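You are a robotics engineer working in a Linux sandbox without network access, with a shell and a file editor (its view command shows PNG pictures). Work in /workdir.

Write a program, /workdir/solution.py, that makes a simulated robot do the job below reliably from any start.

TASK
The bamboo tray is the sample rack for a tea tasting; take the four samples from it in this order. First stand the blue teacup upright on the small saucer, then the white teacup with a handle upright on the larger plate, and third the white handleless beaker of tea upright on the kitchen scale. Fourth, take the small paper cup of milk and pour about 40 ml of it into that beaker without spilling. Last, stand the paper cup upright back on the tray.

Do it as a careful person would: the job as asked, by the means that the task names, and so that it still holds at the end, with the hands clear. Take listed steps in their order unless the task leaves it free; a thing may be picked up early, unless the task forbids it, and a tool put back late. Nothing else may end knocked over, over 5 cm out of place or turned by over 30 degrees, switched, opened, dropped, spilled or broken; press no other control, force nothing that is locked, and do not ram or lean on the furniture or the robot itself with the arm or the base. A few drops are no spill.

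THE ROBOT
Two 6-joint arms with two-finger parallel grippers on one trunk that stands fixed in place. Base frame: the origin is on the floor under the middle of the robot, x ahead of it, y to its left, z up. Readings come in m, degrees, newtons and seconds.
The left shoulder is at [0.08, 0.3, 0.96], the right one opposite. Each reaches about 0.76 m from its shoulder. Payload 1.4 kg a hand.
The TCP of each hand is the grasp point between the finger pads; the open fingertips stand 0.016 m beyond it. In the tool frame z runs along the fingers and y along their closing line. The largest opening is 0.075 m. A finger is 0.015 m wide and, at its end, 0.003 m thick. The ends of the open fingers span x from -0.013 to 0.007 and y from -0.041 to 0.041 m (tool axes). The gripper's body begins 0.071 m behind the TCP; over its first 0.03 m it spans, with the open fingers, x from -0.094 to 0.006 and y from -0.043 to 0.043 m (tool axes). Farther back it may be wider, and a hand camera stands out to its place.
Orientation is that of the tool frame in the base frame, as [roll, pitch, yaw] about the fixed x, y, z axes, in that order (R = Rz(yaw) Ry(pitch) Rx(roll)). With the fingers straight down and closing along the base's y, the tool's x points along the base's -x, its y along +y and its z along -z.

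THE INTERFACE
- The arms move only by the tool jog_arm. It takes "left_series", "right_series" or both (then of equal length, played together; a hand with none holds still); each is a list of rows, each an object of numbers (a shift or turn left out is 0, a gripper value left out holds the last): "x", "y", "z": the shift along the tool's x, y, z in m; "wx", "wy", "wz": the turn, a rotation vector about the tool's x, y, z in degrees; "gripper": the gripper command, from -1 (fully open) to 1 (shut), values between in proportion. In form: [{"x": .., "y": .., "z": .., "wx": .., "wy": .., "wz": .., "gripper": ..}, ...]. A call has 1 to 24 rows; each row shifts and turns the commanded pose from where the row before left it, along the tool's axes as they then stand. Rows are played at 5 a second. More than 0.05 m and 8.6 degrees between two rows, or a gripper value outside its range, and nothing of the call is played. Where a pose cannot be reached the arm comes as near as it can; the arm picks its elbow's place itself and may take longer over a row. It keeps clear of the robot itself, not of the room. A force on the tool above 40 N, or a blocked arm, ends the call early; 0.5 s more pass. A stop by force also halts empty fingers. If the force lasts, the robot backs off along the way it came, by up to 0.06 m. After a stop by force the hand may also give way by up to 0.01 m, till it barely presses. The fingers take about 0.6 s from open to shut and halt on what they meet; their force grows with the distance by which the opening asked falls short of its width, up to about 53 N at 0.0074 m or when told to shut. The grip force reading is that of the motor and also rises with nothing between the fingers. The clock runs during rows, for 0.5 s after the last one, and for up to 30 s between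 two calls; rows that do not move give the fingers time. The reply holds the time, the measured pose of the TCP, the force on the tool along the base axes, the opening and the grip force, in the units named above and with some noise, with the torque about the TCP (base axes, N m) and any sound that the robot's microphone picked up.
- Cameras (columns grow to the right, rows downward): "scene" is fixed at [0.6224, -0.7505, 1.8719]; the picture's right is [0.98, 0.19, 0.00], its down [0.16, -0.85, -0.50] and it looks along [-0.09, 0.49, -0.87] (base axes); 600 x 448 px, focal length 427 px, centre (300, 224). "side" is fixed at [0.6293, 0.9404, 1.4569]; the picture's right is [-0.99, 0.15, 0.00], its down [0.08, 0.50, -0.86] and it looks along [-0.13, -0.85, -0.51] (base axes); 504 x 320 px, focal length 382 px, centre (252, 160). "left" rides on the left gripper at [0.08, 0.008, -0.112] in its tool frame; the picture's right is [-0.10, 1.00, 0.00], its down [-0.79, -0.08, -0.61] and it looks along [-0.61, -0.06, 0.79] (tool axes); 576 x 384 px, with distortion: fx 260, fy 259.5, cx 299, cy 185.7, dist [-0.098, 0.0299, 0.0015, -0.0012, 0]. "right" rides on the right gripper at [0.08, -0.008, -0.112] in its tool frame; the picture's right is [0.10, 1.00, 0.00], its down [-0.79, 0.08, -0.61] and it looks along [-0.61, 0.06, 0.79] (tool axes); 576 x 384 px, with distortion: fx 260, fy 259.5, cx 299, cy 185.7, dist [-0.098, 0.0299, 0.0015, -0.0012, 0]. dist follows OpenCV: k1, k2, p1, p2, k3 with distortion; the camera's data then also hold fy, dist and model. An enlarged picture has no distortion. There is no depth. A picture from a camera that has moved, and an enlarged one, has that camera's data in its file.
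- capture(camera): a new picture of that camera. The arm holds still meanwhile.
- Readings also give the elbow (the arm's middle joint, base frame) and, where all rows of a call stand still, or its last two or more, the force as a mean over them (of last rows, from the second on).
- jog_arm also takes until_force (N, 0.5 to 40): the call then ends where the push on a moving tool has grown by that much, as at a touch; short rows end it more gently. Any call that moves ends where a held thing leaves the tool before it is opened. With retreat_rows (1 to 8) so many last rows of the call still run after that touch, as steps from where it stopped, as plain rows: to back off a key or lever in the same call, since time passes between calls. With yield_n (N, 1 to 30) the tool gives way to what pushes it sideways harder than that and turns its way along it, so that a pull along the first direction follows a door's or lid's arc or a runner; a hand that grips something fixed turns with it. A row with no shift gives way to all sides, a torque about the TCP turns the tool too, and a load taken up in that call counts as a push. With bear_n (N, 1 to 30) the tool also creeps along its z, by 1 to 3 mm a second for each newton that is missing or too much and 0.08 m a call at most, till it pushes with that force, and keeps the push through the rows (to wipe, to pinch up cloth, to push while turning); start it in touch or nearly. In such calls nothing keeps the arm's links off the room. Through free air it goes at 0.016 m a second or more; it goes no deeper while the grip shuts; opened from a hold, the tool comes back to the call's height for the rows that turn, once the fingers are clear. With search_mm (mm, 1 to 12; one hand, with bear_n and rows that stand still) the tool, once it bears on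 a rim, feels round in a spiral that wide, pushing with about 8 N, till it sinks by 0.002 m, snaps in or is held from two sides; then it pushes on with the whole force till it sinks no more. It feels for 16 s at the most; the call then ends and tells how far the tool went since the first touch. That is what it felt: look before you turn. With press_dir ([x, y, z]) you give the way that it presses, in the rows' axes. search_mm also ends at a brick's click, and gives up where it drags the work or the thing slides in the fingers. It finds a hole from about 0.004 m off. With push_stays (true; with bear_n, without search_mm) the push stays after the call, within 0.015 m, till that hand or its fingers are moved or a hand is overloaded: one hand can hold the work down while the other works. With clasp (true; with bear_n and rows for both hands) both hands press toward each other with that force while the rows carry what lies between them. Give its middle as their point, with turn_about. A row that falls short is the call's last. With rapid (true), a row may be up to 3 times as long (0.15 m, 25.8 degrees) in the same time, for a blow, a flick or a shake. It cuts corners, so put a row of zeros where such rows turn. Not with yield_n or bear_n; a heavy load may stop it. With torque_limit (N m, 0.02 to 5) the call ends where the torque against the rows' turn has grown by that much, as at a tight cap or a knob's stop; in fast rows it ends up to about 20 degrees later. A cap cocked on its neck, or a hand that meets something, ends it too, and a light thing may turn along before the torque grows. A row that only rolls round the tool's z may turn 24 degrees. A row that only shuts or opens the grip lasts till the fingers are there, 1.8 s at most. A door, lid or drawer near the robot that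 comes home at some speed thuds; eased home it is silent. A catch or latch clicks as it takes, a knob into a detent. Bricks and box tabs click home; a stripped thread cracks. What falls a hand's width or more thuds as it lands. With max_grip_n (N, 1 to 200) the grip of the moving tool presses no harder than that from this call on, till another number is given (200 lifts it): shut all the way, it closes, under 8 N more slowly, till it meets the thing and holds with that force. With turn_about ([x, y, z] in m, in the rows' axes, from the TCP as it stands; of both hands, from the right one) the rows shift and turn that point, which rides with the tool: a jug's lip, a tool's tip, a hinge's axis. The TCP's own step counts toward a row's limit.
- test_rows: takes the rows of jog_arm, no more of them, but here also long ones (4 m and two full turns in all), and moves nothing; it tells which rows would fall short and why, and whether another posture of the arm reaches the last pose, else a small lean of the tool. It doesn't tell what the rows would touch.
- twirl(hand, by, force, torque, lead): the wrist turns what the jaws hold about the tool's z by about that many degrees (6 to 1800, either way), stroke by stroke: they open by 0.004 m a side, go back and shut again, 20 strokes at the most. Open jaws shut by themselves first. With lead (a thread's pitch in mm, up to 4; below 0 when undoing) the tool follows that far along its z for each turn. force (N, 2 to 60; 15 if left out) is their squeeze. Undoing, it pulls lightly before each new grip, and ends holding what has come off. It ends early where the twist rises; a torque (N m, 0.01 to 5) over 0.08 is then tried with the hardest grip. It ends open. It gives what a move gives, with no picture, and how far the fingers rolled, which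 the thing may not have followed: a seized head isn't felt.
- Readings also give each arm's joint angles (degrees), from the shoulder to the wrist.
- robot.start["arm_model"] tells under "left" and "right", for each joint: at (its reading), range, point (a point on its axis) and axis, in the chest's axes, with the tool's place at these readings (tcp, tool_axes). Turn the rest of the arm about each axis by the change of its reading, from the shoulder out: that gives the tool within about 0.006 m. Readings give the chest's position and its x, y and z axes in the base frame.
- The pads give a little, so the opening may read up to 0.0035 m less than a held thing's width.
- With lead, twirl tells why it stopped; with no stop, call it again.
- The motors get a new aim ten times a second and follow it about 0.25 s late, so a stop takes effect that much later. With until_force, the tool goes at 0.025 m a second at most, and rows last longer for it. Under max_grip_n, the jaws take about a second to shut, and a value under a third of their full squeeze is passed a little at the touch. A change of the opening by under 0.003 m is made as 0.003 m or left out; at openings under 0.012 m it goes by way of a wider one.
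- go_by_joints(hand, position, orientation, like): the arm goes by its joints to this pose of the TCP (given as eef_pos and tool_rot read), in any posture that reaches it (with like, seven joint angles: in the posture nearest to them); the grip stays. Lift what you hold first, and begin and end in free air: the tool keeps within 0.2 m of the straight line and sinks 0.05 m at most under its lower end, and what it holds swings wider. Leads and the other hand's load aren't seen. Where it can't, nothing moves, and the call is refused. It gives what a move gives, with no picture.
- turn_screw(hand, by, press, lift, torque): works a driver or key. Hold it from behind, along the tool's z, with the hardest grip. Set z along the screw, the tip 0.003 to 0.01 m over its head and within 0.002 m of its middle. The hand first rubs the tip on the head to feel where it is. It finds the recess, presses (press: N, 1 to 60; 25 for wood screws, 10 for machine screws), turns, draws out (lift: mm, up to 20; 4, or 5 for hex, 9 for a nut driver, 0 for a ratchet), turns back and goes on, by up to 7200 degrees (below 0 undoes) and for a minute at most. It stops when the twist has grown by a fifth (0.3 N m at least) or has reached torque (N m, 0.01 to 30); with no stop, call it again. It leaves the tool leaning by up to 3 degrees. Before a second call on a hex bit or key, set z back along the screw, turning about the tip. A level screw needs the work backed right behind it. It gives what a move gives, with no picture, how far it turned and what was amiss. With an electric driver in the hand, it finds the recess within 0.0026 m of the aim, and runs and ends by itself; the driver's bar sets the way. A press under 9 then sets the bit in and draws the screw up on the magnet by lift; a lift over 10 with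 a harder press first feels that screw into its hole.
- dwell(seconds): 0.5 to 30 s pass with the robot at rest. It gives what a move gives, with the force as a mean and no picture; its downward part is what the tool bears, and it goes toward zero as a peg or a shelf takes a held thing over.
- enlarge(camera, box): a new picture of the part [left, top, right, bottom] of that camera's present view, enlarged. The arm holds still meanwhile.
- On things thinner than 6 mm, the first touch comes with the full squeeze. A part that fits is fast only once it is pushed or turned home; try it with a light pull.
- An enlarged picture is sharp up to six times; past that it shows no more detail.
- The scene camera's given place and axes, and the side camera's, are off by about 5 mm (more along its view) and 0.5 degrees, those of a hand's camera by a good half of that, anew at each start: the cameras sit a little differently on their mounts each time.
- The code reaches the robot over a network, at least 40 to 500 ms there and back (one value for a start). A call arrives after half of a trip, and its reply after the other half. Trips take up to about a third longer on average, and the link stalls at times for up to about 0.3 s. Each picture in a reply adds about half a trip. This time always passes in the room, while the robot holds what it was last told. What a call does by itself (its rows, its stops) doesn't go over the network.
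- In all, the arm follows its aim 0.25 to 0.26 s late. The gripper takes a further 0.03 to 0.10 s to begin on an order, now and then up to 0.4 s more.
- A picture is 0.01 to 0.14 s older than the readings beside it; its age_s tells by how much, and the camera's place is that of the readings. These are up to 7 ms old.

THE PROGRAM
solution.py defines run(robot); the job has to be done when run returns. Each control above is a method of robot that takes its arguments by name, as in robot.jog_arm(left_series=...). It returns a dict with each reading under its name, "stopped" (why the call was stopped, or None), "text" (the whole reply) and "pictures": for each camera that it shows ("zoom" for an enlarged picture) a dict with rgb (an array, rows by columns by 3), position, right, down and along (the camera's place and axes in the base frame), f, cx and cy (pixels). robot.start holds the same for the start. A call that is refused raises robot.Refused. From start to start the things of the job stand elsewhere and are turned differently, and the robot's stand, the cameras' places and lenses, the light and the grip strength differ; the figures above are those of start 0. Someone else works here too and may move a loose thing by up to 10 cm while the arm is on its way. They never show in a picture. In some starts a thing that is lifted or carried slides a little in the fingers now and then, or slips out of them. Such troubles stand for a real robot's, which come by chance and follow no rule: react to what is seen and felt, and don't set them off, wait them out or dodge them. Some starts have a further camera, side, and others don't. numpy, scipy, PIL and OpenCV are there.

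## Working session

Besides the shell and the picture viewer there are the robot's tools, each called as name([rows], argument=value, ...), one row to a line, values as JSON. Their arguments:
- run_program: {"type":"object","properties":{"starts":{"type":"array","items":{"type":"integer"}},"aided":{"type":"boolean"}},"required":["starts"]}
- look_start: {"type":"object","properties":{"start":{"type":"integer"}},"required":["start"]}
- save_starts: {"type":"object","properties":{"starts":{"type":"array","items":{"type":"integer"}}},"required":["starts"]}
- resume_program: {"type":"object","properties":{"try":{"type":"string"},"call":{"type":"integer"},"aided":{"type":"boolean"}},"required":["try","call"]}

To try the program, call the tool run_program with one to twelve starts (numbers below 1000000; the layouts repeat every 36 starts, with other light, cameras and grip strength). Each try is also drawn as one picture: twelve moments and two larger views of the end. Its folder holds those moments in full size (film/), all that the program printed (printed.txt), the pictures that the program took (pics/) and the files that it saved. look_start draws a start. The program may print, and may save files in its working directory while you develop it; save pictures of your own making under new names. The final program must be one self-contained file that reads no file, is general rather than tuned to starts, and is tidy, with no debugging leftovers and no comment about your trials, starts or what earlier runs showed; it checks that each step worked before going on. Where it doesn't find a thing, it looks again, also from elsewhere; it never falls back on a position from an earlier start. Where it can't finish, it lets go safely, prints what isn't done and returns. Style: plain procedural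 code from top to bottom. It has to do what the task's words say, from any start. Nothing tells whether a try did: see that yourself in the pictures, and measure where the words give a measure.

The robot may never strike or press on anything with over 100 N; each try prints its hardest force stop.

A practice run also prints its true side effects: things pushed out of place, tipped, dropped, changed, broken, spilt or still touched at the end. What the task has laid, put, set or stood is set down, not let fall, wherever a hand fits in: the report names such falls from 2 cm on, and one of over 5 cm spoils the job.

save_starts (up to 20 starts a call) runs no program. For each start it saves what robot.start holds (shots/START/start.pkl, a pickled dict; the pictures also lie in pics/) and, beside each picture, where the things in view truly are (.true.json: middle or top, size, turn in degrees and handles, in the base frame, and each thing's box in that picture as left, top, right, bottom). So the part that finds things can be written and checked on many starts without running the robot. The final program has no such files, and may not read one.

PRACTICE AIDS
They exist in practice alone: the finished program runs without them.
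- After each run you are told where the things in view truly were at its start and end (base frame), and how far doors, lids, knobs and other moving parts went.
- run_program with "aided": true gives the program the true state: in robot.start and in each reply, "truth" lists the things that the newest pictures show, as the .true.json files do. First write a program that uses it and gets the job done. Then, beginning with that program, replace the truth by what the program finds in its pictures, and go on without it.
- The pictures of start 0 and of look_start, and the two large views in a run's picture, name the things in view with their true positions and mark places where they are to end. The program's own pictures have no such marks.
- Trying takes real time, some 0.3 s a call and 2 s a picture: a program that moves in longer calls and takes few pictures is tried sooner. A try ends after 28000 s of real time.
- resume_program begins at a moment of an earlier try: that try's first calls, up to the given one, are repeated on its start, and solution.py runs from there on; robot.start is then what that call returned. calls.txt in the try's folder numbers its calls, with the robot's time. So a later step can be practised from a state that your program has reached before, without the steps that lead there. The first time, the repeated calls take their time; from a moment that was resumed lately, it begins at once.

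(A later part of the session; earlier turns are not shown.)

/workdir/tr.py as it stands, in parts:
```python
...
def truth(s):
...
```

```bash
cd /workdir; grep -v "   step" runs/021_start109/log.txt | awk '/PICK paper/{c++} c>=1' | cut -c1-190 | head -120
```

```text
[254 371s] PICK paper cup
[260 382s]   sight ov35 paper cup d [-1  1  0] tilt [0.3 0.4] q0.76 s0.65 
[260 382s]   shift [-1 12  2] lean [ 0.8 -0.3 -1.2]
[267 392s]   sight ov36 paper cup d [1 2 0] tilt [0.4 0.4] q0.95 s0.71 
[267 392s]   shift [-3 11  3] lean [ 0.9 -0.8 -1.5]
[270 398s]  shut l room 54 p[ 493  138 1010] pitch 27 lag[2 0 7] r[ 0.  -1.6  0.4] w7.5
[273 402s]   sight ov37 paper cup d [ 6  3 -2] tilt [ 1.3 -1.7] q0.62 s0.58 
[273 402s]  hold l room 57 p[ 492  139 1017] pitch 27 lag[ -4   2 -14] r[0.1 1.9 0.2] w4.8 cup[503 175 920] tilt 2.2 true[509 160 918] 9
[273 402s] LOOKOUTS 3
[275 404s]   sight ov38 paper cup d [ 8 -2  0] tilt [ 0.4 -1.8] q0.72 s0.61 
[275 404s]  hold l room 59 p[ 490  138 1021] pitch 29 lag[ -5   0 -14] r[ 1.1  1.7 -0.2] w4.8 cup[505 171 923] tilt 1.8 true[506 157 921] 8
[283 414s]   sight ov39 paper cup d [ 5 -2  3] tilt [-1.7 -3.4] q0.94 s0.61 
[283 414s]  hold l room 63 p[ 518  212 1033] pitch 30 lag[-2 -2 -9] r[ 0.1  1.6 -0. ] w4.8 cup[533 243 938] tilt 3.8 true[530 232 934] 6
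[291 424s]   sight ov40 paper cup d [ 1 -1  0] tilt [-0.2 -0.7] q1.00 s0.61 
[291 424s]  hold l room 58 p[ 500  296 1014] pitch 34 lag[ -2  -1 -11] r[-0.2  2.2  0.1] w4.8 cup[507 330 919] tilt 0.7 true[507 319 918] 2
[298 433s]   sight ov41 paper cup d [1 1 2] tilt [ 0.1 -1.4] q1.00 s0.64 
[298 433s]  hold l room 57 p[ 484  373 1016] pitch 35 lag[-5 -4 -9] r[-0.6  1.7 -0.1] w4.8 cup[487 409 923] tilt 1.4 true[487 398 921] 1
[306 443s]   sight ov42 paper cup d [-1 -1 -1] tilt [-0.5 -0.2] q1.00 s0.64 
[306 443s]  hold l room 68 p[ 525  446 1015] pitch 36 lag[-5 -3 -6] r[-0.8  1.1  0. ] w4.8 cup[523 479 920] tilt 0.5 true[525 469 920] 0
[315 454s]   sight ov43 paper cup d [0 0 1] tilt [-0.  -0.1] q1.00 s0.64 
[315 454s]  hold l room 52 p[ 579  512 1015] pitch 36 lag[-4 -4 -5] r[-0.8  1.   0.1] w4.8 cup[576 546 921] tilt 0.1 true[578 535 919] 0
[321 465s]   z 923 930 927 935 935 935 934 933 929 915 919 919 920 919 920 923 918 919 920 921 921 921 921 921 920 920 920 921 970 954 971
[323 465s]   glance left 300
[326 468s]   glance left 300
[329 470s]   glance left 300
[329 470s] PUT BACK
[330 470s] survey ov44 lost [] tray[0 9] plate[2 5] scale[ 1 13] sauce[-2  0] blue [-1  5] white[3 3] beake[ 1 14]
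[332 475s]   sight ov45 paper cup d [ 5 -1 -1] tilt [-0.5 -1.6] q0.94 s0.65 
[332 475s]  hold l room 37 p[ 605  549 1012] pitch 37 lag[ -3  -1 -18] r[-1.2  2.5  0.2] w4.5 cup[605 583 916] tilt 1.6 true[605 572 912] 2
[339 484s]   sight ov46 paper cup d [0 0 0] tilt [-0.  -0.1] q0.94 s0.65 
[339 484s]  hold l room 62 p[ 540  492 1014] pitch 39 lag[ -4   0 -13] r[-1.   2.2  0.1] w4.5 cup[538 526 918] tilt 0.1 true[539 518 916] 0
[346 493s]   sight ov47 paper cup d [0 0 0] tilt [-0.2  0.4] q0.94 s0.65 
[346 493s]  hold l room 65 p[ 498  421 1013] pitch 40 lag[ -4   1 -11] r[-0.8  2.3  0.2] w4.5 cup[498 455 918] tilt 0.4 true[499 447 916] 1
[353 502s]   sight ov48 paper cup d [0 0 0] tilt [-0.1 -0. ] q0.96 s0.65 
[353 502s]  hold l room 60 p[ 479  340 1013] pitch 39 lag[-5  1 -9] r[-0.4  1.9  0. ] w4.5 cup[483 375 918] tilt 0.1 true[484 366 917] 0
[358 508s]   sight ov49 paper cup d [ 4 -3 -1] tilt [-1.7 -1.9] q0.94 s0.65 
[358 508s]  hold l room 62 p[ 480  282 1019] pitch 39 lag[ -6   0 -10] r[0.  1.6 0.2] w3.9 cup[491 313 923] tilt 2.5 true[492 306 918] 4
[361 512s]   sight ov50 paper cup d [ 4 -1 -1] tilt [-1.3 -2.7] q0.91 s0.65 
[361 512s]  hold l room 59 p[ 480  263 1030] pitch 40 lag[-5  2 -8] r[-0.6  1.2  0.2] w3.6 cup[495 295 934] tilt 3.0 true[495 287 929] 5
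[369 522s]   sight ov51 paper cup d [1 0 1] tilt [-0.6 -1.6] q0.89 s0.67 
[369 522s]  hold l room 55 p[ 487  180 1031] pitch 43 lag[-5  3 -6] r[ 0.2  1.5 -0. ] w3.6 cup[502 212 936] tilt 1.7 true[503 203 932] 2
[373 529s]   z 917 918 917 918 918 919 918 918 917 919 918 919 917 918 918 923 935 937 936 938 934 934 933 925 924
[374 529s]   sight ov52 paper cup d [0 0 0] tilt [0.2 0.1] q0.91 s0.66 
[374 529s]  hold l room 54 p[ 484  140 1020] pitch 45 lag[-6  3 -7] r[ 0.6  1.5 -0. ] w3.6 cup[498 172 925] tilt 0.2 true[501 162 921] 1
[379 536s]  lowered miss [2 0 2] l room 55 p[ 487  139 1014] pitch 43 lag[ 2 -1  3] r[-0.6 -1.2  0.1] w3.6 cup[503 170 918] tilt 1.3 true[503 160 916] 1
[388 550s] survey ov53 lost [] tray[0 8] plate[2 5] scale[ 1 14] sauce[-2  0] blue [-1  5] white[3 3] beake[ 1 14] paper[ 0 12]
[388 550s] PICK paper cup
[394 561s]   sight ov54 paper cup d [-3 -3  3] tilt [0.1 0. ] q0.87 s0.66 
[394 561s]   shift [ 0 14  0] lean [ 1.  -0.8 -1.6]
[400 569s]   sight ov55 paper cup d [1 1 0] tilt [0.1 0.3] q1.00 s0.61 
[400 569s]   shift [-1 13  1] lean [ 1.  -1.1 -1.6]
[407 580s]  shut l room 57 p[ 494  141 1008] pitch 28 lag[-1  2 -3] r[ 0.6 -0.2  0.5] w6.0
[410 583s]   sight ov56 paper cup d [ 3  0 -3] tilt [-1.1 -1.4] q1.00 s0.58 
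[410 583s]  hold l room 59 p[ 492  142 1015] pitch 28 lag[ -5   2 -14] r[ 0.4  2.1 -0.1] w5.4 cup[502 173 920] tilt 1.8 true[500 162 920] 2
[410 583s] LOOKOUTS 3
[412 586s]   sight ov57 paper cup d [0 0 0] tilt [-0.2 -0.8] q1.00 s0.58 
[412 586s]  hold l room 62 p[ 490  141 1021] pitch 30 lag[ -5   1 -11] r[ 0.2  1.2 -0.1] w5.4 cup[499 174 926] tilt 0.9 true[497 162 928] 0
[419 595s]   sight ov58 paper cup d [-1  1  0] tilt [0.2 0.2] q1.00 s0.58 
[419 595s]  hold l room 55 p[ 477  217 1031] pitch 31 lag[ 0 -2 -8] r[ 0.1  1.7 -0.1] w5.4 cup[481 252 936] tilt 0.2 true[480 237 938] 1
[427 605s]   sight ov59 paper cup d [ 0 -1  0] tilt [-0.3 -0.2] q1.00 s0.58 
[427 605s]  hold l room 47 p[ 467  299 1015] pitch 30 lag[-5 -1 -5] r[-0.1  1.6 -0. ] w5.4 cup[467 333 920] tilt 0.3 true[466 320 922] 0
[437 617s]   sight ov60 paper cup d [0 0 0] tilt [-0.2 -0.3] q0.97 s0.59 
[437 617s]  hold l room 53 p[ 493  376 1015] pitch 30 lag[-4 -2 -6] r[-0.7  1.3  0.1] w5.4 cup[490 410 919] tilt 0.3 true[489 396 921] 0
[449 632s]   sight ov61 paper cup d [0 0 2] tilt [-0.4  0.5] q1.00 s0.58 
[449 632s]  hold l room 67 p[ 531  451 1013] pitch 31 lag[ -5  -2 -14] r[-0.8  2.1  0.1] w5.4 cup[523 484 920] tilt 0.6 true[524 471 919] 1
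[458 643s]   sight ov62 paper cup d [0 0 0] tilt [ 0.2 -0.7] q1.00 s0.59 
[458 643s]  hold l room 58 p[ 568  526 1013] pitch 30 lag[-4 -3 -8] r[-0.8  0.9 -0.1] w5.4 cup[560 560 920] tilt 0.8 true[560 546 919] 0
[471 659s]   sight ov63 paper cup d [0 1 0] tilt [ 0.4 -0.6] q1.00 s0.59 
[471 659s]  hold l room 44 p[ 593  605 1014] pitch 30 lag[-4 -4 -5] r[-0.9  0.9 -0.1] w5.4 cup[582 639 921] tilt 0.7 true[583 625 919] 0
[472 662s]   z 925 930 936 936 936 936 934 927 922 919 918 913 919 918 921 922 919 915 920 921 920 923 923 914 913 917 922 921 922 920 919 919 921 922 922 912 913 915 916 931 921 921 939
[474 662s]   glance left 300
[477 665s]   glance left 300
[480 668s]   glance left 300
[482 670s]   sight ov64 paper cup d [1 0 0] tilt [ 0.4 -0.8] q1.00 s0.61 
[482 670s]  hold l room 44 p[ 593  606 1015] pitch 31 lag[-4 -3 -5] r[-1.   1.3 -0.1] w5.4 cup[582 639 922] tilt 0.9 true[582 625 919] 1
[493 684s]   sight ov65 paper cup d [0 0 0] tilt [-0.4  0.1] q1.00 s0.61 
[493 684s]  hold l room 50 p[ 608  527 1012] pitch 31 lag[ -3   1 -17] r[-1.3  2.4  0. ] w5.4 cup[598 559 918] tilt 0.5 true[598 549 915] 1
[500 693s]   sight ov66 paper cup d [-1  0  0] tilt [-0.1  0.2] q1.00 s0.61 
[500 693s]  hold l room 62 p[ 580  447 1029] pitch 31 lag[ -3   1 -16] r[-0.7  2.3  0.1] w5.4 cup[572 480 936] tilt 0.2 true[572 469 934] 1
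[507 702s]   sight ov67 paper cup d [ 2  1 -1] tilt [ 0.2 -1.3] q1.00 s0.58 
[507 702s]  hold l room 67 p[ 567  369 1028] pitch 30 lag[ -8   1 -11] r[-0.3  2.   0.2] w5.4 cup[563 404 934] tilt 1.3 true[561 392 935] 0
[517 715s]   sight ov68 paper cup d [ 0 -1  0] tilt [-0.  -0.5] q1.00 s0.58 
[517 715s]  hold l room 48 p[ 646  322 1030] pitch 31 lag[-4  2 -5] r[-0.3  1.1  0.1] w5.4 cup[643 356 936] tilt 0.5 true[641 344 936] 1
[528 730s]   z 921 920 914 913 913 917 923 921 918 918 930 939 936 937 936 934 934 943 938 940 941 941 939 936 935 936 937 953 936 964 934 965 934
[531 736s]  tip 36.0 is 35.5 w5.4 room -4 lip[  3 -31  44] true lip[  4 -30  44] 35
[532 736s]   sight ov69 paper cup d [-1  1 -1] tilt [-32.8  -3.1] q1.00 s0.59 
[532 736s]  hold l room -4 p[ 696  338 1091] pitch 25 lag[ -3   0 -10] r[0.3 1.4 0.1] w5.4 cup[699 312 993] tilt 35.1 true[696 326 968] 35
[534 736s]   sight ov70 beaker d [ 1 -2  2] tilt [ 0.1 -0.1] q0.82 s0.38 
[534 736s]   shift [-2 15 -1] lean [ 1.  -1.  -1.7]
[540 747s]  tip 36.0 is 36.1 w5.4 room -1 lip[  4 -33  28] true lip[  5 -32  31] 36
[541 749s]  tip 43.0 is 43.0 w5.4 room 0 lip[  3 -27  37] true lip[  4 -28  39] 42
[544 755s]  tip 0.0 is 1.0 w5.4 room 1 lip[  9 -98  38] true lip[  9 -98  40] 1
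[544 755s] LOOKOUTS 3
[549 760s]   sight ov71 paper cup d [ 1 -1  0] tilt [-0.3 -0.8] q1.00 s0.58 
[549 760s]  hold l room 6 p[ 699  297 1035] pitch 31 lag[ -2   0 -15] r[-0.6  1.8 -0. ] w5.4 cup[698 331 940] tilt 0.9 true[696 317 941] 0
[556 769s]   sight ov72 paper cup d [-1  0  2] tilt [0.1 0.5] q0.97 s0.61 
[556 769s]  hold l room 56 p[ 619  320 1031] pitch 32 lag[ -3  -2 -16] r[-0.3  2.3 -0.1] w5.4 cup[614 355 937] tilt 0.6 true[615 338 937] 1
[563 778s]   sight ov73 paper cup d [ 1  0 -2] tilt [ 0.2 -0.6] q1.00 s0.58 
[563 778s]  hold l room 67 p[ 569  381 1030] pitch 31 lag[ -2  -3 -12] r[-0.6  1.9 -0.2] w5.4 cup[564 415 935] tilt 0.7 true[564 398 937] 1
[575 793s]   sight ov74 paper cup d [0 0 0] tilt [-0.2  0.1] q1.00 s0.59 
[575 793s]  hold l room 60 p[ 579  461 1034] pitch 32 lag[-5 -4 -8] r[-0.7  1.  -0.1] w5.4 cup[571 495 939] tilt 0.2 true[571 479 940] 1
[589 810s]   sight ov75 paper cup d [1 0 0] tilt [ 0.2 -0.4] q1.00 s0.58 
[589 810s]  hold l room 49 p[ 598  541 1011] pitch 32 lag[-5 -2 -8] r[-0.7  1.2  0.1] w5.4 cup[589 575 916] tilt 0.4 true[588 559 917] 1
[595 819s]   z 928 931 944 940 936 935 936 935 936 931 929 936 934 942 942 942 937 931 937 938 938 924 920 921 921 913 914 919 927 924 915 916 917 918 918 936
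[597 819s]   glance left 300
[600 822s]   glance left 300
[603 825s]   glance left 300
[603 825s] PUT BACK
[604 825s] survey ov76 lost [] tray[0 8] plate[2 5] scale[ 1 14] sauce[-2  0] blue [-1  5] white[3 3] beake[ 1 14]
[606 828s]   sight ov77 paper cup d [0 0 0] tilt [0.1 1. ] q1.00 s0.59 
[606 828s]  hold l room 34 p[ 609  603 1012] pitch 33 lag[-4 -3 -7] r[-0.9  1.5  0.1] w5.4 cup[597 636 917] tilt 1.0 true[598 620 917] 2
[615 840s]   sight ov78 paper cup d [0 0 0] tilt [-0.3  0.9] q1.00 s0.58 
[615 840s]  hold l room 60 p[ 553  540 1013] pitch 32 lag[ -4   0 -15] r[-1.2  2.2  0. ] w5.4 cup[543 573 918] tilt 1.0 true[543 560 919] 1
[622 849s]   sight ov79 paper cup d [0 0 0] tilt [-0.2  0.1] q0.97 s0.59 
[622 849s]  hold l room 64 p[ 515  464 1012] pitch 32 lag[ -4   0 -14] r[-1.   2.2  0.1] w5.4 cup[507 498 916] tilt 0.3 true[507 485 919] 0
[629 858s]   sight ov80 paper cup d [0 0 0] tilt [ 0.3 -0.1] q1.00 s0.59 
[629 858s]  hold l room 56 p[ 496  389 1012] pitch 32 lag[ -4   0 -12] r[-0.4  2.   0. ] w5.4 cup[493 424 917] tilt 0.3 true[492 410 919] 1
[636 867s]   sight ov81 paper cup d [1 0 1] tilt [-0.1 -0.7] q0.97 s0.58 
[636 867s]  hold l room 54 p[ 494  314 1013] pitch 32 lag[ -4   1 -11] r[-0.4  2.   0. ] w5.1 cup[496 348 918] tilt 0.7 true[495 335 920] 0
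[643 876s]   sight ov82 paper cup d [ 0 -1 -1] tilt [-0.  -0.7] q1.00 s0.58 
```

View /workdir/runs/021_start109/film.png

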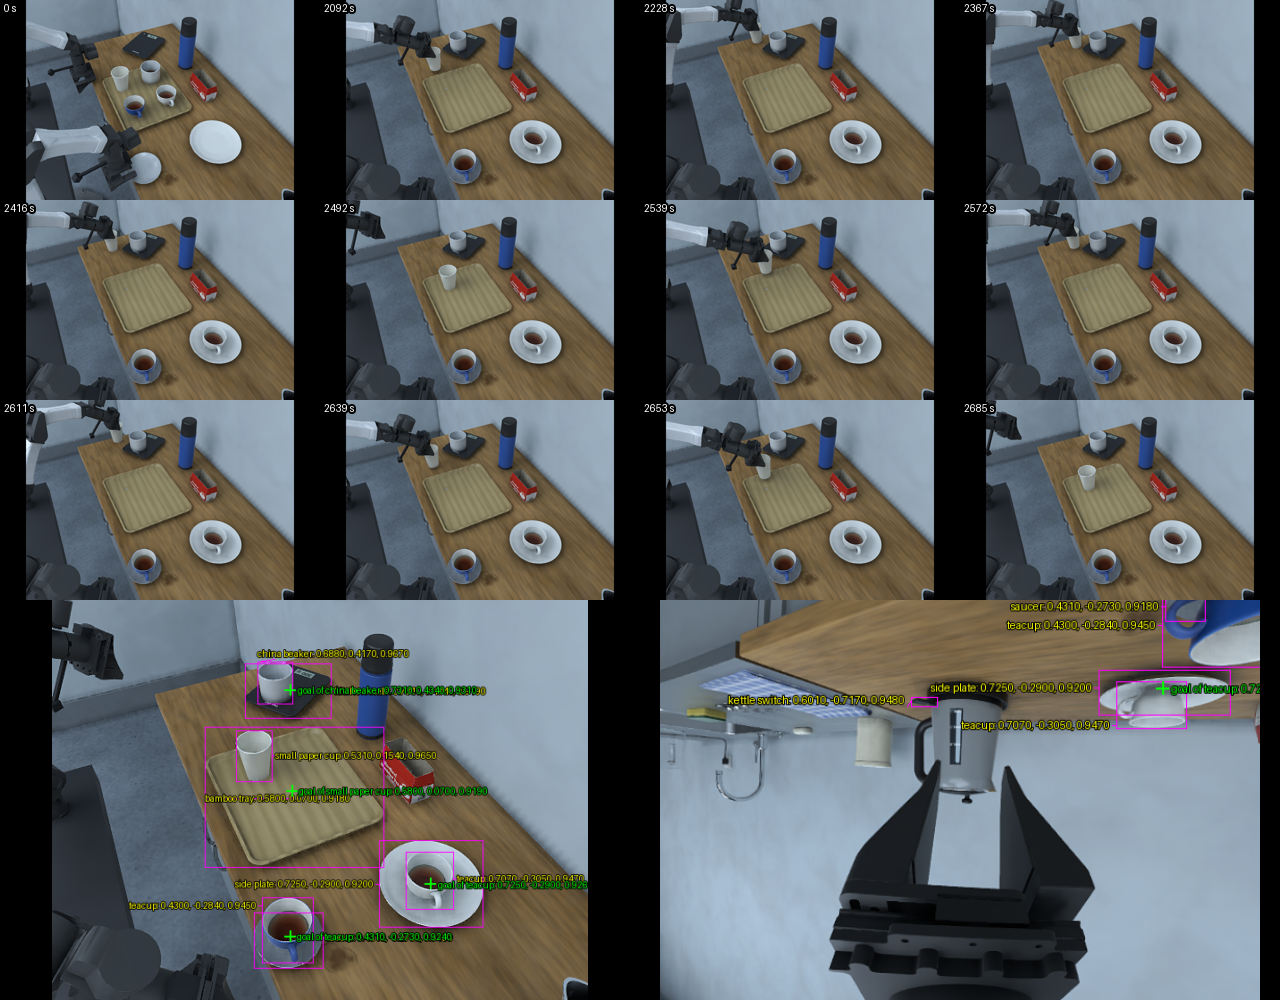

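```bash
cd /workdir && grep -v "   step" runs/021_start108/log.txt | awk '/PICK paper/{c++} c>=1' | grep -v "sight\|glance" | cut -c1-170 | awk '/ hold /{n++; if(n%4) next} {print}' | tail -130
```

```text
[1528 1515s]   z 936 937 932 933 937 940 945 939 940 942 940 938 953 946 953
[1531 1521s]  tip 36.0 is 35.8 w5.3 room 3 lip[  2 -33  43] true lip[  2 -33  47] 36
[1534 1521s]   shift [  6   0 -11] lean [ 0.9  2.1 -0.4]
[1537 1526s]  tip 36.0 is 36.1 w5.1 room -3 lip[  2 -32  43] true lip[  2 -33  45] 36
[1539 1530s]  tip 62.7 is 62.2 w5.1 room 10 lip[  3 -14  32] true lip[  8 -15  36] 63
[1543 1538s]  tip 0.0 is 0.5 w5.1 room 1 lip[   4 -100   44] true lip[  5 -98  45] 1
[1543 1538s] LOOKOUTS 3
[1551 1544s]   in_place ov187 tray False q0.82 s0.70 [ 10 -10 -10]
[1555 1548s]  hold l room 45 p[ 591  275 1044] pitch 43 lag[ -3  -1 -13] r[-0.2  1.6 -0.7] w5.1 cup[586 307 956] tilt 0.3 true[583 311 958] 1
[1562 1557s]   z 956 955 932 931 941 940 958 957 956 956 958 957 955 955 937
[1708 1713s] PUT BACK
[1709 1713s] survey ov190 lost [] tray[13  4] plate[16  6] scale[5 1] sauce[18  9] blue [17  2] white[17  1] beake[5 0]
[1717 1721s]   z 941 943 940 941 939 941 941
[1724 1728s]  lowered miss [ 0 -1 -1] l room 56 p[ 504   23 1002] pitch 44 lag[-2 -2  3] r[-0.4 -0.6 -0.2] w5.1 cup[522  51 915] tilt 0.7 true[519  56 915] 1
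[1734 1742s] survey ov193 lost [] tray[10  2] plate[16  6] scale[5 1] sauce[19  9] blue [17  2] white[16  0] beake[6 3] paper[ 7 -6]
[1734 1742s] PICK paper cup
[1741 1754s]   shift [ 14  -2 -13] lean [0.3 2.6 0.4]
[1747 1760s]   shift [ 12  -3 -13] lean [0.1 2.5 0.5]
[1752 1768s]  shut l room 61 p[ 513   21 1006] pitch 40 lag[-2  1 -1] r[ 0.5 -0.5  0. ] w5.7
[1757 1772s]  hold l room 61 p[ 512   21 1017] pitch 39 lag[-5  1 -2] r[ 0.1  0.9 -0.6] w5.5 cup[530  51 930] tilt 2.3 true[520  59 930] 3
[1757 1772s] LOOKOUTS 3
[1784 1797s]  hold l room 50 p[ 523  180 1012] pitch 43 lag[-2 -3 -8] r[ 0.2  1.5 -1.4] w5.5 cup[513 212 925] tilt 0.2 true[504 218 929] 1
[1810 1820s]   z 925 926 926 931 937 937 938 930 936 937 932 931 936 937 936 936 924 921 922 918 917 916 921 921 920 922 918 920 927 934 939 939 939
[1820 1826s]  hold l room 14 p[ 573  333 1027] pitch 43 lag[ 0 -4 -2] r[-0.7  0.2 -1.3] w5.5 cup[545 351 939] tilt 0.5 true[534 357 947] 1
[1851 1854s]  hold l room 10 p[ 657  261 1041] pitch 43 lag[-3 -2 -2] r[-0.2  0.3 -0.2] w5.5 cup[656 294 954] tilt 0.4 true[647 297 957] 1
[1852 1856s]   z 939 930 937 940 940 939 938 939 940 939 939 940 945 938 939 940 940 936 938 954 954
[1854 1860s]  tip 36.0 is 35.3 w5.5 room 7 lip[  2 -30  42] true lip[  0 -25  48] 36
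[1857 1860s]   shift [  6   2 -10] lean [ 0.6  2.7 -0.2]
[1863 1869s]  tip 36.0 is 36.2 w5.5 room 4 lip[  2 -33  34] true lip[  4 -32  35] 37
[1865 1872s]  tip 55.4 is 55.1 w5.5 room 10 lip[  3 -16  34] true lip[  8 -15  37] 56
[1869 1879s]  tip 0.0 is 0.9 w5.5 room 6 lip[   2 -100   46] true lip[  5 -95  47] 1
[1869 1879s] LOOKOUTS 3
[1892 1899s]  hold l room 53 p[ 564  319 1024] pitch 43 lag[-3 -3 -3] r[-0.2  0.7 -1.4] w5.5 cup[553 351 936] tilt 0.3 true[550 350 938] 1
[1893 1901s]   z 947 960 940 971 938 964 936 937 937 937 938 938 942 942 938 936 936
[1928 1930s]   z 935 937 928 933 939 945 936 943 938 939 940 939 956 939 961 946 965 939 936 949
[1935 1940s]  tip 36.0 is 36.3 w5.3 room 9 lip[  4 -34  25] true lip[  7 -31  28] 37
[1936 1940s]  hold l room 9 p[ 656  294 1066] pitch 35 lag[ -1  -2 -14] r[-0.   1.9 -0.6] w5.3 cup[657 271 978] tilt 36.1 true[652 298 947] 37
[1938 1940s]   shift [ 2  3 -7] lean [0.8 2.2 0. ]
[1946 1952s]  tip 0.0 is 0.6 w5.3 room -6 lip[   5 -100   41] true lip[ 10 -98  37] 1
[1946 1952s] PUT BACK
[1947 1952s] survey ov219 lost [] tray[12  4] plate[16  6] scale[5 1] sauce[19  9] blue [17  2] white[16  0] beake[6 3]
[1975 1979s]  hold l room 50 p[ 528   77 1021] pitch 44 lag[ -4   1 -12] r[ 0.4  0.5 -0.2] w5.3 cup[541 109 935] tilt 1.1 true[542 110 931] 1
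[1982 1986s]   z 962 951 932 932 937 937 937 936 936 935 933 930 934 933 932 933 934 934 938 929 923 923 923
[1990 1993s]  lowered miss [-2  2  2] l room 55 p[ 510   25 1005] pitch 43 lag[-4  1  3] r[-0.6 -1.6 -0.2] w5.3 cup[528  53 919] tilt 1.7 true[529  55 916] 1
[2000 2008s] survey ov225 lost [] tray[10  2] plate[16  6] scale[5 1] sauce[19  9] blue [17  1] white[17  1] beake[6 3] paper[ 7 -5]
[2000 2008s] PICK paper cup
[2007 2020s]   shift [ 13  -1 -13] lean [0.4 2.6 0.5]
[2015 2029s]   shift [ 12  -2 -13] lean [0.4 2.3 0.5]
[2017 2034s]  shut l room 59 p[ 522   20 1003] pitch 37 lag[-3  0  4] r[-0.  -2.1  0. ] w6.2
[2020 2037s] LOOKOUTS 3
[2032 2048s]  hold l room 56 p[ 541   73 1023] pitch 39 lag[ -3  -3 -13] r[ 0.7  0.4 -1.1] w5.3 cup[547 106 935] tilt 1.0 true[539 111 935] 1
[2063 2076s]  hold l room 43 p[ 543  304 1022] pitch 39 lag[-3 -4 -6] r[-0.6 -0.6 -1.2] w5.3 cup[522 328 933] tilt 1.3 true[513 334 937] 1
[2071 2083s]   z 928 930 924 926 925 928 933 935 936 935 935 935 935 932 918 918 918 922 925 924 923 923 919 919 921 926 933 938 939 940 940 935 935
[2106 2110s]  hold l room 58 p[ 559  277 1027] pitch 39 lag[-5 -2 -5] r[-0.5 -0.5 -0.3] w5.1 cup[554 310 939] tilt 1.0 true[546 313 942] 1
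[2118 2122s]   z 934 934 937 936 935 936 936 938 936 926 918 917 916 932 930 937 938 940 941 942 938 935 935 950 951
[2122 2128s]  tip 36.0 is 36.2 w5.1 room 14 lip[  3 -33  40] true lip[  2 -29  44] 37
[2125 2128s]   shift [ 2  1 -8] lean [0.4 2.5 0.3]
[2127 2132s]  tip 36.0 is 36.2 w5.1 room 11 lip[  2 -32  41] true lip[ 10 -28  41] 37
[2128 2134s]  tip 48.2 is 47.9 w5.1 room 13 lip[  1 -20  44] true lip[ 10 -19  45] 49
[2131 2140s]  tip 0.0 is 0.6 w5.1 room 12 lip[   6 -100   38] true lip[ 14 -95  38] 1
[2131 2140s] LOOKOUTS 3
[2144 2151s]  hold l room 59 p[ 589  277 1027] pitch 39 lag[ -2  -1 -12] r[-0.   0.8 -1. ] w5.3 cup[584 311 939] tilt 0.4 true[586 312 935] 1
[2169 2173s]   z 952 929 931 943 944 943 936 935 936 935 937 936 934 938 946 941 938 934 938 939 940 940 941 933 935 937 938
[2187 2185s]  hold l room 49 p[ 512  324 1005] pitch 39 lag[ -2   0 -10] r[-0.2  0.3  0. ] w5.1 cup[490 351 917] tilt 0.5 true[492 356 915] 2
[2218 2215s]   z 938 931 936 929 917 917 917 917 916 918 917 935 940 941 937 940 942 934 933 939 945 943 937 934 937 954 954
[2222 2221s]  tip 36.0 is 36.2 w5.1 room 12 lip[  2 -33  40] true lip[ 11 -32  40] 37
[2223 2221s]  hold l room 12 p[ 655  295 1082] pitch 31 lag[ -2  -1 -15] r[ 0.2  0.8 -0.1] w5.1 cup[656 270 989] tilt 36.0 true[657 297 957] 37
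[2225 2221s]   shift [-1  0 -6] lean [ 0.5  3.1 -0.3]
[2226 2224s]  tip 36.0 is 36.5 w5.1 room 18 lip[  3 -34  40] true lip[ 15 -32  37] 37
[2227 2226s]  tip 49.0 is 49.0 w5.1 room 20 lip[  0 -18  43] true lip[ 13 -16  43] 50
[2230 2232s]  tip 0.0 is 0.0 w5.1 room 20 lip[   3 -100   55] true lip[ 15 -94  53] 3
[2230 2232s] LOOKOUTS 3
[2259 2257s]  hold l room 44 p[ 567  327 1026] pitch 39 lag[-2 -5 -5] r[-0.5 -0.9 -1.2] w5.1 cup[546 352 938] tilt 0.0 true[551 356 934] 2
[2263 2261s]   z 963 943 954 934 933 936 940 940 941 938 939 940 939 939 944 937 937 938 937 938 938 938
[2298 2289s]  hold l room 60 p[ 563  283 1027] pitch 39 lag[-6 -3 -6] r[-0.2 -0.8 -0. ] w5.1 cup[557 315 939] tilt 0.0 true[562 316 933] 2
[2310 2301s]   z 938 930 933 939 931 927 919 919 918 918 918 919 919 938 934 937 939 940 941 938 939 940 957 951 949
[2315 2308s]  tip 36.0 is 35.9 w5.1 room 12 lip[  4 -32  41] true lip[ 17 -31  37] 36
[2318 2308s]   shift [-1  0 -6] lean [ 0.4  3.4 -0.5]
[2319 2311s]  tip 36.0 is 36.0 w5.1 room 10 lip[  2 -33  41] true lip[ 15 -31  40] 36
[2320 2313s]  tip 49.9 is 49.8 w5.1 room 13 lip[  0 -16  48] true lip[ 12 -14  47] 50
[2323 2319s]  tip 0.0 is 0.0 w5.1 room 14 lip[  3 -97  47] true lip[ 16 -91  45] 1
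[2323 2319s] LOOKOUTS 3
[2330 2325s]   in_place ov265 tray False q0.93 s0.68 [10 -7 -9]
[2335 2330s]  hold l room 57 p[ 586  278 1047] pitch 38 lag[ -2  -3 -13] r[-0.1  1.  -1.1] w5.1 cup[581 312 955] tilt 0.0 true[587 315 951] 3
[2351 2347s]   z 957 953 933 934 935 960 955 954 955 956 955 954 954 962 954 956 955 956 957 958 934 931 935
[2366 2357s]  hold l room 47 p[ 575  324 1050] pitch 38 lag[ -2  -1 -12] r[-0.4  0.4 -0. ] w5.1 cup[558 353 958] tilt 0.0 true[562 359 956] 4
[2388 2381s]   z 959 959 957 957 958 957 957 957 957 960 960 956 958 960 954 952 953 957 968 961 957 956 971 935 946
[2391 2385s]  tip 36.0 is 35.2 w5.1 room 19 lip[  3 -29  42] true lip[ 14 -25  41] 36
[2394 2385s]   shift [ 0  0 -6] lean [ 0.3  3.5 -0.5]
[2396 2389s]  tip 36.0 is 35.4 w5.1 room 23 lip[  2 -30  42] true lip[ 13 -26  42] 36
[2397 2391s]  tip 50.8 is 50.5 w5.1 room 25 lip[ -1 -14  48] true lip[ 11 -10  48] 51
[2400 2398s]  tip 0.0 is 0.0 w5.1 room 26 lip[  3 -98  55] true lip[ 14 -93  55] 5
[2400 2398s] LOOKOUTS 3
[2404 2401s]  hold l room 18 p[ 653  258 1064] pitch 38 lag[-4 -3 -1] r[-0.7 -0.5 -0.2] w5.1 cup[653 292 972] tilt 0.0 true[659 295 969] 4
[2426 2426s]   z 983 974 972 944 951 958 958 959 959 959 959 959 958 964 958 958 958 958 957 958 932 935
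[2438 2433s]  hold l room 34 p[ 570  341 1050] pitch 38 lag[-1 -5 -1] r[-1.  -1.4 -0.9] w5.1 cup[546 364 958] tilt 0.0 true[550 369 957] 5
[2464 2461s]   z 963 960 957 948 951 960 957 955 957 957 957 956 955 955 959 960 961 961 954 955 955 956 973 938 946 949
[2468 2467s]  tip 36.0 is 35.3 w5.1 room 22 lip[  3 -32  43] true lip[ 15 -27  42] 36
[2469 2467s]  hold l room 22 p[ 655  298 1086] pitch 30 lag[ -2  -3 -16] r[ 0.1  0.8 -0.1] w5.1 cup[658 273 991] tilt 35.2 true[662 302 960] 36
[2471 2467s]   shift [-1  0 -4] lean [ 0.3  4.  -1. ]
[2472 2470s]  tip 36.0 is 34.6 w5.1 room 24 lip[  3 -30  46] true lip[ 17 -25  43] 36
[2473 2472s]  tip 51.7 is 50.7 w5.1 room 26 lip[  0 -13  57] true lip[16 -8 56] 52
[2476 2479s]  tip 0.0 is 0.0 w5.1 room 28 lip[  4 -96  53] true lip[ 19 -90  52] 5
[2476 2479s] LOOKOUTS 3
[2498 2502s]  hold l room 44 p[ 566  331 1053] pitch 38 lag[-2 -4 -4] r[-0.5 -0.7 -1. ] w5.1 cup[543 353 959] tilt 0.0 true[552 362 956] 6
[2502 2507s]   z 984 975 970 944 951 957 958 958 958 959 958 958 957 964 958 957 957 958 958 958 938 933
[2530 2531s]  hold l room 60 p[ 562  279 1053] pitch 38 lag[-5 -3 -7] r[-0.4 -0.4 -0.2] w5.1 cup[554 311 959] tilt 0.0 true[567 314 955] 5
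[2540 2544s]   z 956 955 950 954 954 956 957 953 942 937 937 937 951 948 958 959 961 959 958 960 959 958 973 938 945
[2543 2549s]  tip 36.0 is 34.1 w5.1 room 18 lip[  1 -30  45] true lip[ 21 -24  43] 36
[2546 2549s]   shift [ 4  0 -2] lean [ 0.2  4.3 -1.1]
[2547 2552s]  tip 36.0 is 31.9 w5.1 room 25 lip[  3 -26  44] true lip[ 17 -21  42] 36
[2549 2555s]  tip 52.6 is 50.0 w5.1 room 28 lip[-1 -8 51] true lip[15 -2 50] 52
[2552 2561s]  tip 0.0 is 0.0 w5.1 room 29 lip[  4 -95  53] true lip[ 20 -89  52] 6
[2552 2561s] LOOKOUTS 3
[2561 2570s]  hold l room 52 p[ 618  268 1056] pitch 39 lag[  0  -3 -13] r[-0.1  0.6 -0.9] w5.1 cup[603 305 959] tilt 0.0 true[616 308 956] 6
[2577 2588s]   z 983 974 947 957 959 957 959 958 961 961 956 961 957 956 955 956 956 956 926 927 933
[2598 2605s]  hold l room 52 p[ 590  273 1056] pitch 40 lag[ -2  -5 -11] r[-0.2  0.7 -0.3] w5.1 cup[569 306 959] tilt 0.0 true[581 309 957] 6
[2609 2619s]   z 968 953 955 952 957 957 957 957 958 958 958 957 965 957 960 955 956 967 973 936 942
[2613 2624s]  tip 36.0 is 31.8 w5.1 room 26 lip[  5 -26  46] true lip[ 22 -21  46] 36
[2616 2624s]   shift [17  2  2] lean [ 0.2  4.4 -1.2]
[2617 2628s]  tip 36.0 is 21.7 w5.1 room 39 lip[  3 -18  55] true lip[  7 -13  57] 36
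[2619 2630s]  tip 53.3 is 47.3 w5.1 room 49 lip[ 0 -1 44] true lip[ 4  5 46] 53
[2622 2637s]  tip 0.0 is 0.0 w5.1 room 29 lip[ 12 -89  58] true lip[ 18 -91  58] 7
[2622 2637s] LOOKOUTS 3
[2655 2676s] PUT BACK
[2656 2676s] survey ov305 lost [] tray[11  3] plate[16  6] scale[5 1] sauce[19  9] blue [17  1] white[17  1] beake[6 3]
[2668 2689s]  hold l room nan p[ 636  179 1094] pitch 38 lag[21 39  9] r[ 0.6  0.8 -2.3] w5.1 cup[622 239 988] tilt 0.0 true[637 215 988] 10
[2697 2722s]   z 1045 1039 1043 1023 1022 1009 1007 1005 993 986 974 970 968 960 956 957 955 956 955 956 958 956 954 955 956 954 952 953 953 953 948 947 947 946 941 936 9
[2707 2736s]  lowered miss [63 78 74] l room 13 p[ 586   80 1082] pitch 36 lag[65 80 32] r[ 0.3 -1.3 -5.5] w5.1 cup[604 137 976] tilt 0.0 true[602 105 974] 11
[2709 2740s] END real 6495 blue [-2  5  4] t0 white[ 8 14  6] t0 beake[-10  15  18] t0 paper[ 39 128   6] t0
```

```bash
cd /workdir && cat tr.py lib.py sim.py | head -120; python3 - <<'E'
import json,numpy as np
from tr import *
for s in range(20):
    t=truth(s)
    print(s, {k[:6]:(np.round(v[:2,3],2).tolist(), round(float(np.hypot(v[0,3]-.06,abs(v[1,3])-.3)),3)) for k,v in t.items() if k in('scale','plate','tray')} if isinstance(t,dict) else t)
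E
```

```text
import json,glob,pickle,numpy as np
def truth(s):
    o={}
    for f in sorted(glob.glob(f'shots/{s}/pics/*.true.json'),key=lambda f:'scene' not in f):
        for t in json.load(open(f))['things']:
            if 'foot_top_z' not in t: continue
            c=np.array(t['centre'][:2]+[t['foot_top_z'][0]]); k=t['name']
            if k=='teacup':
                a=np.radians(t['yaw']); c[:2]-=.013*np.array([np.cos(a),np.sin(a)])
                k=('cup',round(c[0],2))
            o.setdefault(k,(c,t['yaw']))
    cups=sorted([k for k in o if isinstance(k,tuple)])
    o['blue']=o.pop(cups[0]); o['white']=o.pop(cups[1])
    for a,b in(('side plate','plate'),('china beaker','beaker'),('kitchen scale','scale'),('small paper cup','paper'),('bamboo tray','tray')): o[b]=o.pop(a)
    return o
def load(s): return pickle.load(open(f'shots/{s}/start.pkl','rb'))
ALL=[s+36*k for k in range(5) for s in range(20)]
if __name__=='__main__':
    for s in range(20):
        T=truth(s); print(s,*[f"{k} {T[k][0][0]:.3f},{T[k][0][1]:.3f}" for k in('tray','saucer','plate','scale')],T['scale'][1], [k for k in T if k not in('tray','saucer','plate','scale','blue','white','beaker','paper')])
    for s in ALL:
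        d=load(s); p=d['pictures']['scene']; print(s,np.round(p['position'],2),round(p['f']),p['rgb'].shape,np.round(d['left_eef_pos'],2),np.round(d['right_eef_pos'],2),round(d['chest position'][2],3))
import sys,time,json,glob,os
os.environ['OPENBLAS_NUM_THREADS']='1'
for _f in ('p1_base.py','p2_vision.py','p2b_display.py','p3_plan.py','p4_arm.py','p5_job.py'): exec(open('/workdir/'+_f).read())
from tr import truth,load,ALL
from mont import mont
np.set_printoptions(suppress=True,linewidth=200,precision=3)
NM={'blue':'blue teacup','white':'white teacup','paper':'paper cup'}
def world(s):
    T=truth(s); return {NM.get(k,k):frame(v[0],spin_about('z',v[1])) for k,v in T.items() if k!='kettle'}
def loadpic(f):
    j=json.load(open(f[:-4]+'.json')); j={k:(np.array(v) if isinstance(v,list) else v) for k,v in j.items()}; j['rgb']=cv2.imread(f)[:,:,::-1].copy(); return j
def mk(n): return {'side':n,'base':np.array([.06,.3 if n=='left' else -.3,.96]),'shift':np.array([.002,0,-.01]),'lean':spin([0,.06,0]),'trim':nominal_trim(None),'load':None,'hold':None,'gap':CARRY_GAP}
def desc(arm,T):
    z=T[:3,2]; return f"p{np.degrees(np.arcsin(-z[2])):.0f} h{heading_of(z)-heading_of(origin(T)-arm['base']):+.0f}"
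import sys
exec(open('lib.py').read())
class R:
    Refused=KeyError
    def dwell(s,**k): pass
S={}
def setread(arm,T,w=None):
    s=arm['side']; r=dict(arm['reading']); r[s+'_eef_pos']=origin(T)-arm['shift']; r[s+'_tool_rot']=Rotation.from_matrix(axes(T)@arm['lean'].T).as_euler('xyz',degrees=True)
    if w is not None: r[s+'_width']=w
    arm['reading']=r
def play(robot,arm,commands):
    steps=np.linalg.inv([arm['command'],*commands[:-1]])@commands
    assert len(commands)<=24 and np.linalg.norm(origin(steps),axis=1).max()<.05 and np.degrees(np.linalg.norm(turn_of(axes(steps)),axis=1)).max()<8.6,('rows',np.linalg.norm(origin(steps),axis=1).max(),np.degrees(np.linalg.norm(turn_of(axes(steps)),axis=1)).max())
    S['calls']+=1
    for C in commands:
        T=frame(origin(C)+arm['shift'],axes(C)@arm['lean'])
        for _ in range(3):
            A=aim(arm,T,nominal_trim(arm['load'])*(.6 if sys._getframe(2).f_code.co_name=='pick' else 1)); T=frame(origin(T)+origin(C)-origin(A),axes(C)@axes(A).T@axes(T))
        S['trace'].append((arm['side'],arm['load'],T,T@arm['hold'] if arm['load'] else None,joint_room(arm,C),sys._getframe(1).f_code.co_name+'<'+sys._getframe(2).f_code.co_name,clearance(without(S['W'],arm['load'],S['target']),apply(T,HAND[:,:3]),HAND[:,3])))
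        if S['target']: S['room']=min(S['room'],joint_room(arm,C))
        W=without(S['W'],arm['load'],S['target'])
        S['gap']=min(S['gap'],clearance(W,apply(T,HAND[:,:3]),HAND[:,3]))
        if arm['load']:
            c=T@arm['hold']; S['cgap']=min(S['cgap'],clearance(without(W,*FLATS),apply(c,cup_points(arm['load'])))); S['x']=min(S['x'],c[0,3])
            if arm['load']!='paper cup': S['z']=max(S['z'],c[2,3])
    arm['command']=commands[-1]; setread(arm,T)
def grip(robot,arm,o,force=0):
    setread(arm,pose(arm),max(o,.006))
    if o and arm['load']: c=pose(arm)@arm['hold']; S['W'][arm['load']]=frame(origin(c),spin_about('z',heading_of(c[:3,0])))
def survey(robot,arms,things,needed):
    things.update(without(S['W'],*[a['load'] for a in arms])); return []
def lower(robot,arm,tool): move(robot,arm,tool,.04,.002)
def weigh(robot,arm,scale,milk,cams,now=0):
    if now and 83-milk_kept(milk["tilt"])>=38: return False
    milk['weights'].append(300+max(0,83-milk_kept(milk['tilt'])) if milk['tilt'] else 300); return True
_pick=pick
def pick(robot,arms,things,name,*a):
    S['target']=name; arm=_pick(robot,arms,things,name,*a); z=pose(arm)[:3,2]; S['txt']+=f" {arm['side'][0]}{np.degrees(np.arcsin(-z[2])):.0f}"; return arm
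_beside=beside_beaker
def beside_beaker(robot,arms,arm,things):
    h=_beside(robot,arms,arm,things); hand=pinch_of(arm['hold']); S['txt']+=f" side{np.sign(hand[1,3]):.0f} hid{hides_display(arm,things,pouring(things['beaker'],hand,h,np.array([45.,60,75])),hand).sum()}"; return h
align=in_place=lambda *a:True
recognise=check_hold=calibrate_mount=fixed_picture=enlarged=prepared=lambda *a:None
turned_to_handle=lambda pic,things,name:things[name]
def trial(s,change=None):
    r=R(); r.start=load(s)
    if os.environ.get('NOSIDE'): r.start['pictures'].pop('side')
    W=world(s)
    if change: change(W)
    S.update(trace=[],W0=dict(W),W=W,room=1,gap=1,cgap=1,x=1,z=0,target=None,txt='',calls=0,sag=.6); out=[]
    globals()['print']=lambda *a:out.append(' '.join(map(str,a))); t0=time.time()
    try: run(r)
    finally: del globals()['print']
    msgs=list(dict.fromkeys(o for o in out if 'gained' not in o))
    return f"{S['txt'][:34]} room {S['room']*1e3:.0f} gap {S['gap']*1e3:.0f} cgap {S['cgap']*1e3:.0f} x {S['x']*1e3:.0f} z {S['z']*1e3:.0f} calls {S['calls']} {time.time()-t0:.0f}s",msgs
def plot(s):
    im=np.full((440,760,3),255,np.uint8); P=lambda p:(int((.72-p[1])*560),int((.95-p[0])*560))
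    cv2.line(im,P([.37,1]),P([.37,-1]),(0,0,0))
    for n,T in S['W0'].items():
        if n in SLAB: a,b=SLAB[n][:2]; cv2.polylines(im,[np.array([P(p) for p in apply(T,np.array([[a,b,0],[a,-b,0],[-a,-b,0],[-a,b,0]]))])],True,(0,0,0))
        else: cv2.circle(im,P(origin(T)),int(PROFILE[n][-1][0]*560),(0,0,0))
    for side,load,T,c,*_ in S['trace']:
        if load: cv2.circle(im,P(origin(c)),2 if c[2,3]<.955 else 4,[(255,0,0),(0,150,0),(200,0,200),(0,0,255)][CUPS.index(load)],-1)
    for y in(.3,-.3): cv2.circle(im,P([.2,y]),4,(0,0,0),-1)
    cv2.putText(im,str(s),(5,25),0,.8,(0,0,0),2); return im
if __name__=='__main__':
    ims=[]
    for s in [int(a) for a in sys.argv[1:]] or range(20):
        r=trial(s); tr=[t for t in S['trace'] if 'wake' not in t[5]][30:]; a=min(tr,key=lambda t:t[4]); b=min(tr,key=lambda t:t[6]); g={n:clearance({n:T},apply(b[2],HAND[:,:3])[:,None],HAND[:,3,None]) for n,T in without(dict(S['W0'],**{'blue teacup':S['W']['blue teacup']}),b[1]).items()}; n=min(g,key=lambda n:g[n].min()); print(s,*r,a[1],a[5],'|',b[1],n,g[n].argmin()); ims.append(plot(s))
    cv2.imwrite('v/a.png',mont(ims[:6],2))Traceback (most recent call last):
  File "<stdin>", line 5, in <module>
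TypeError: tuple indices must be integers or slices, not tuple
```

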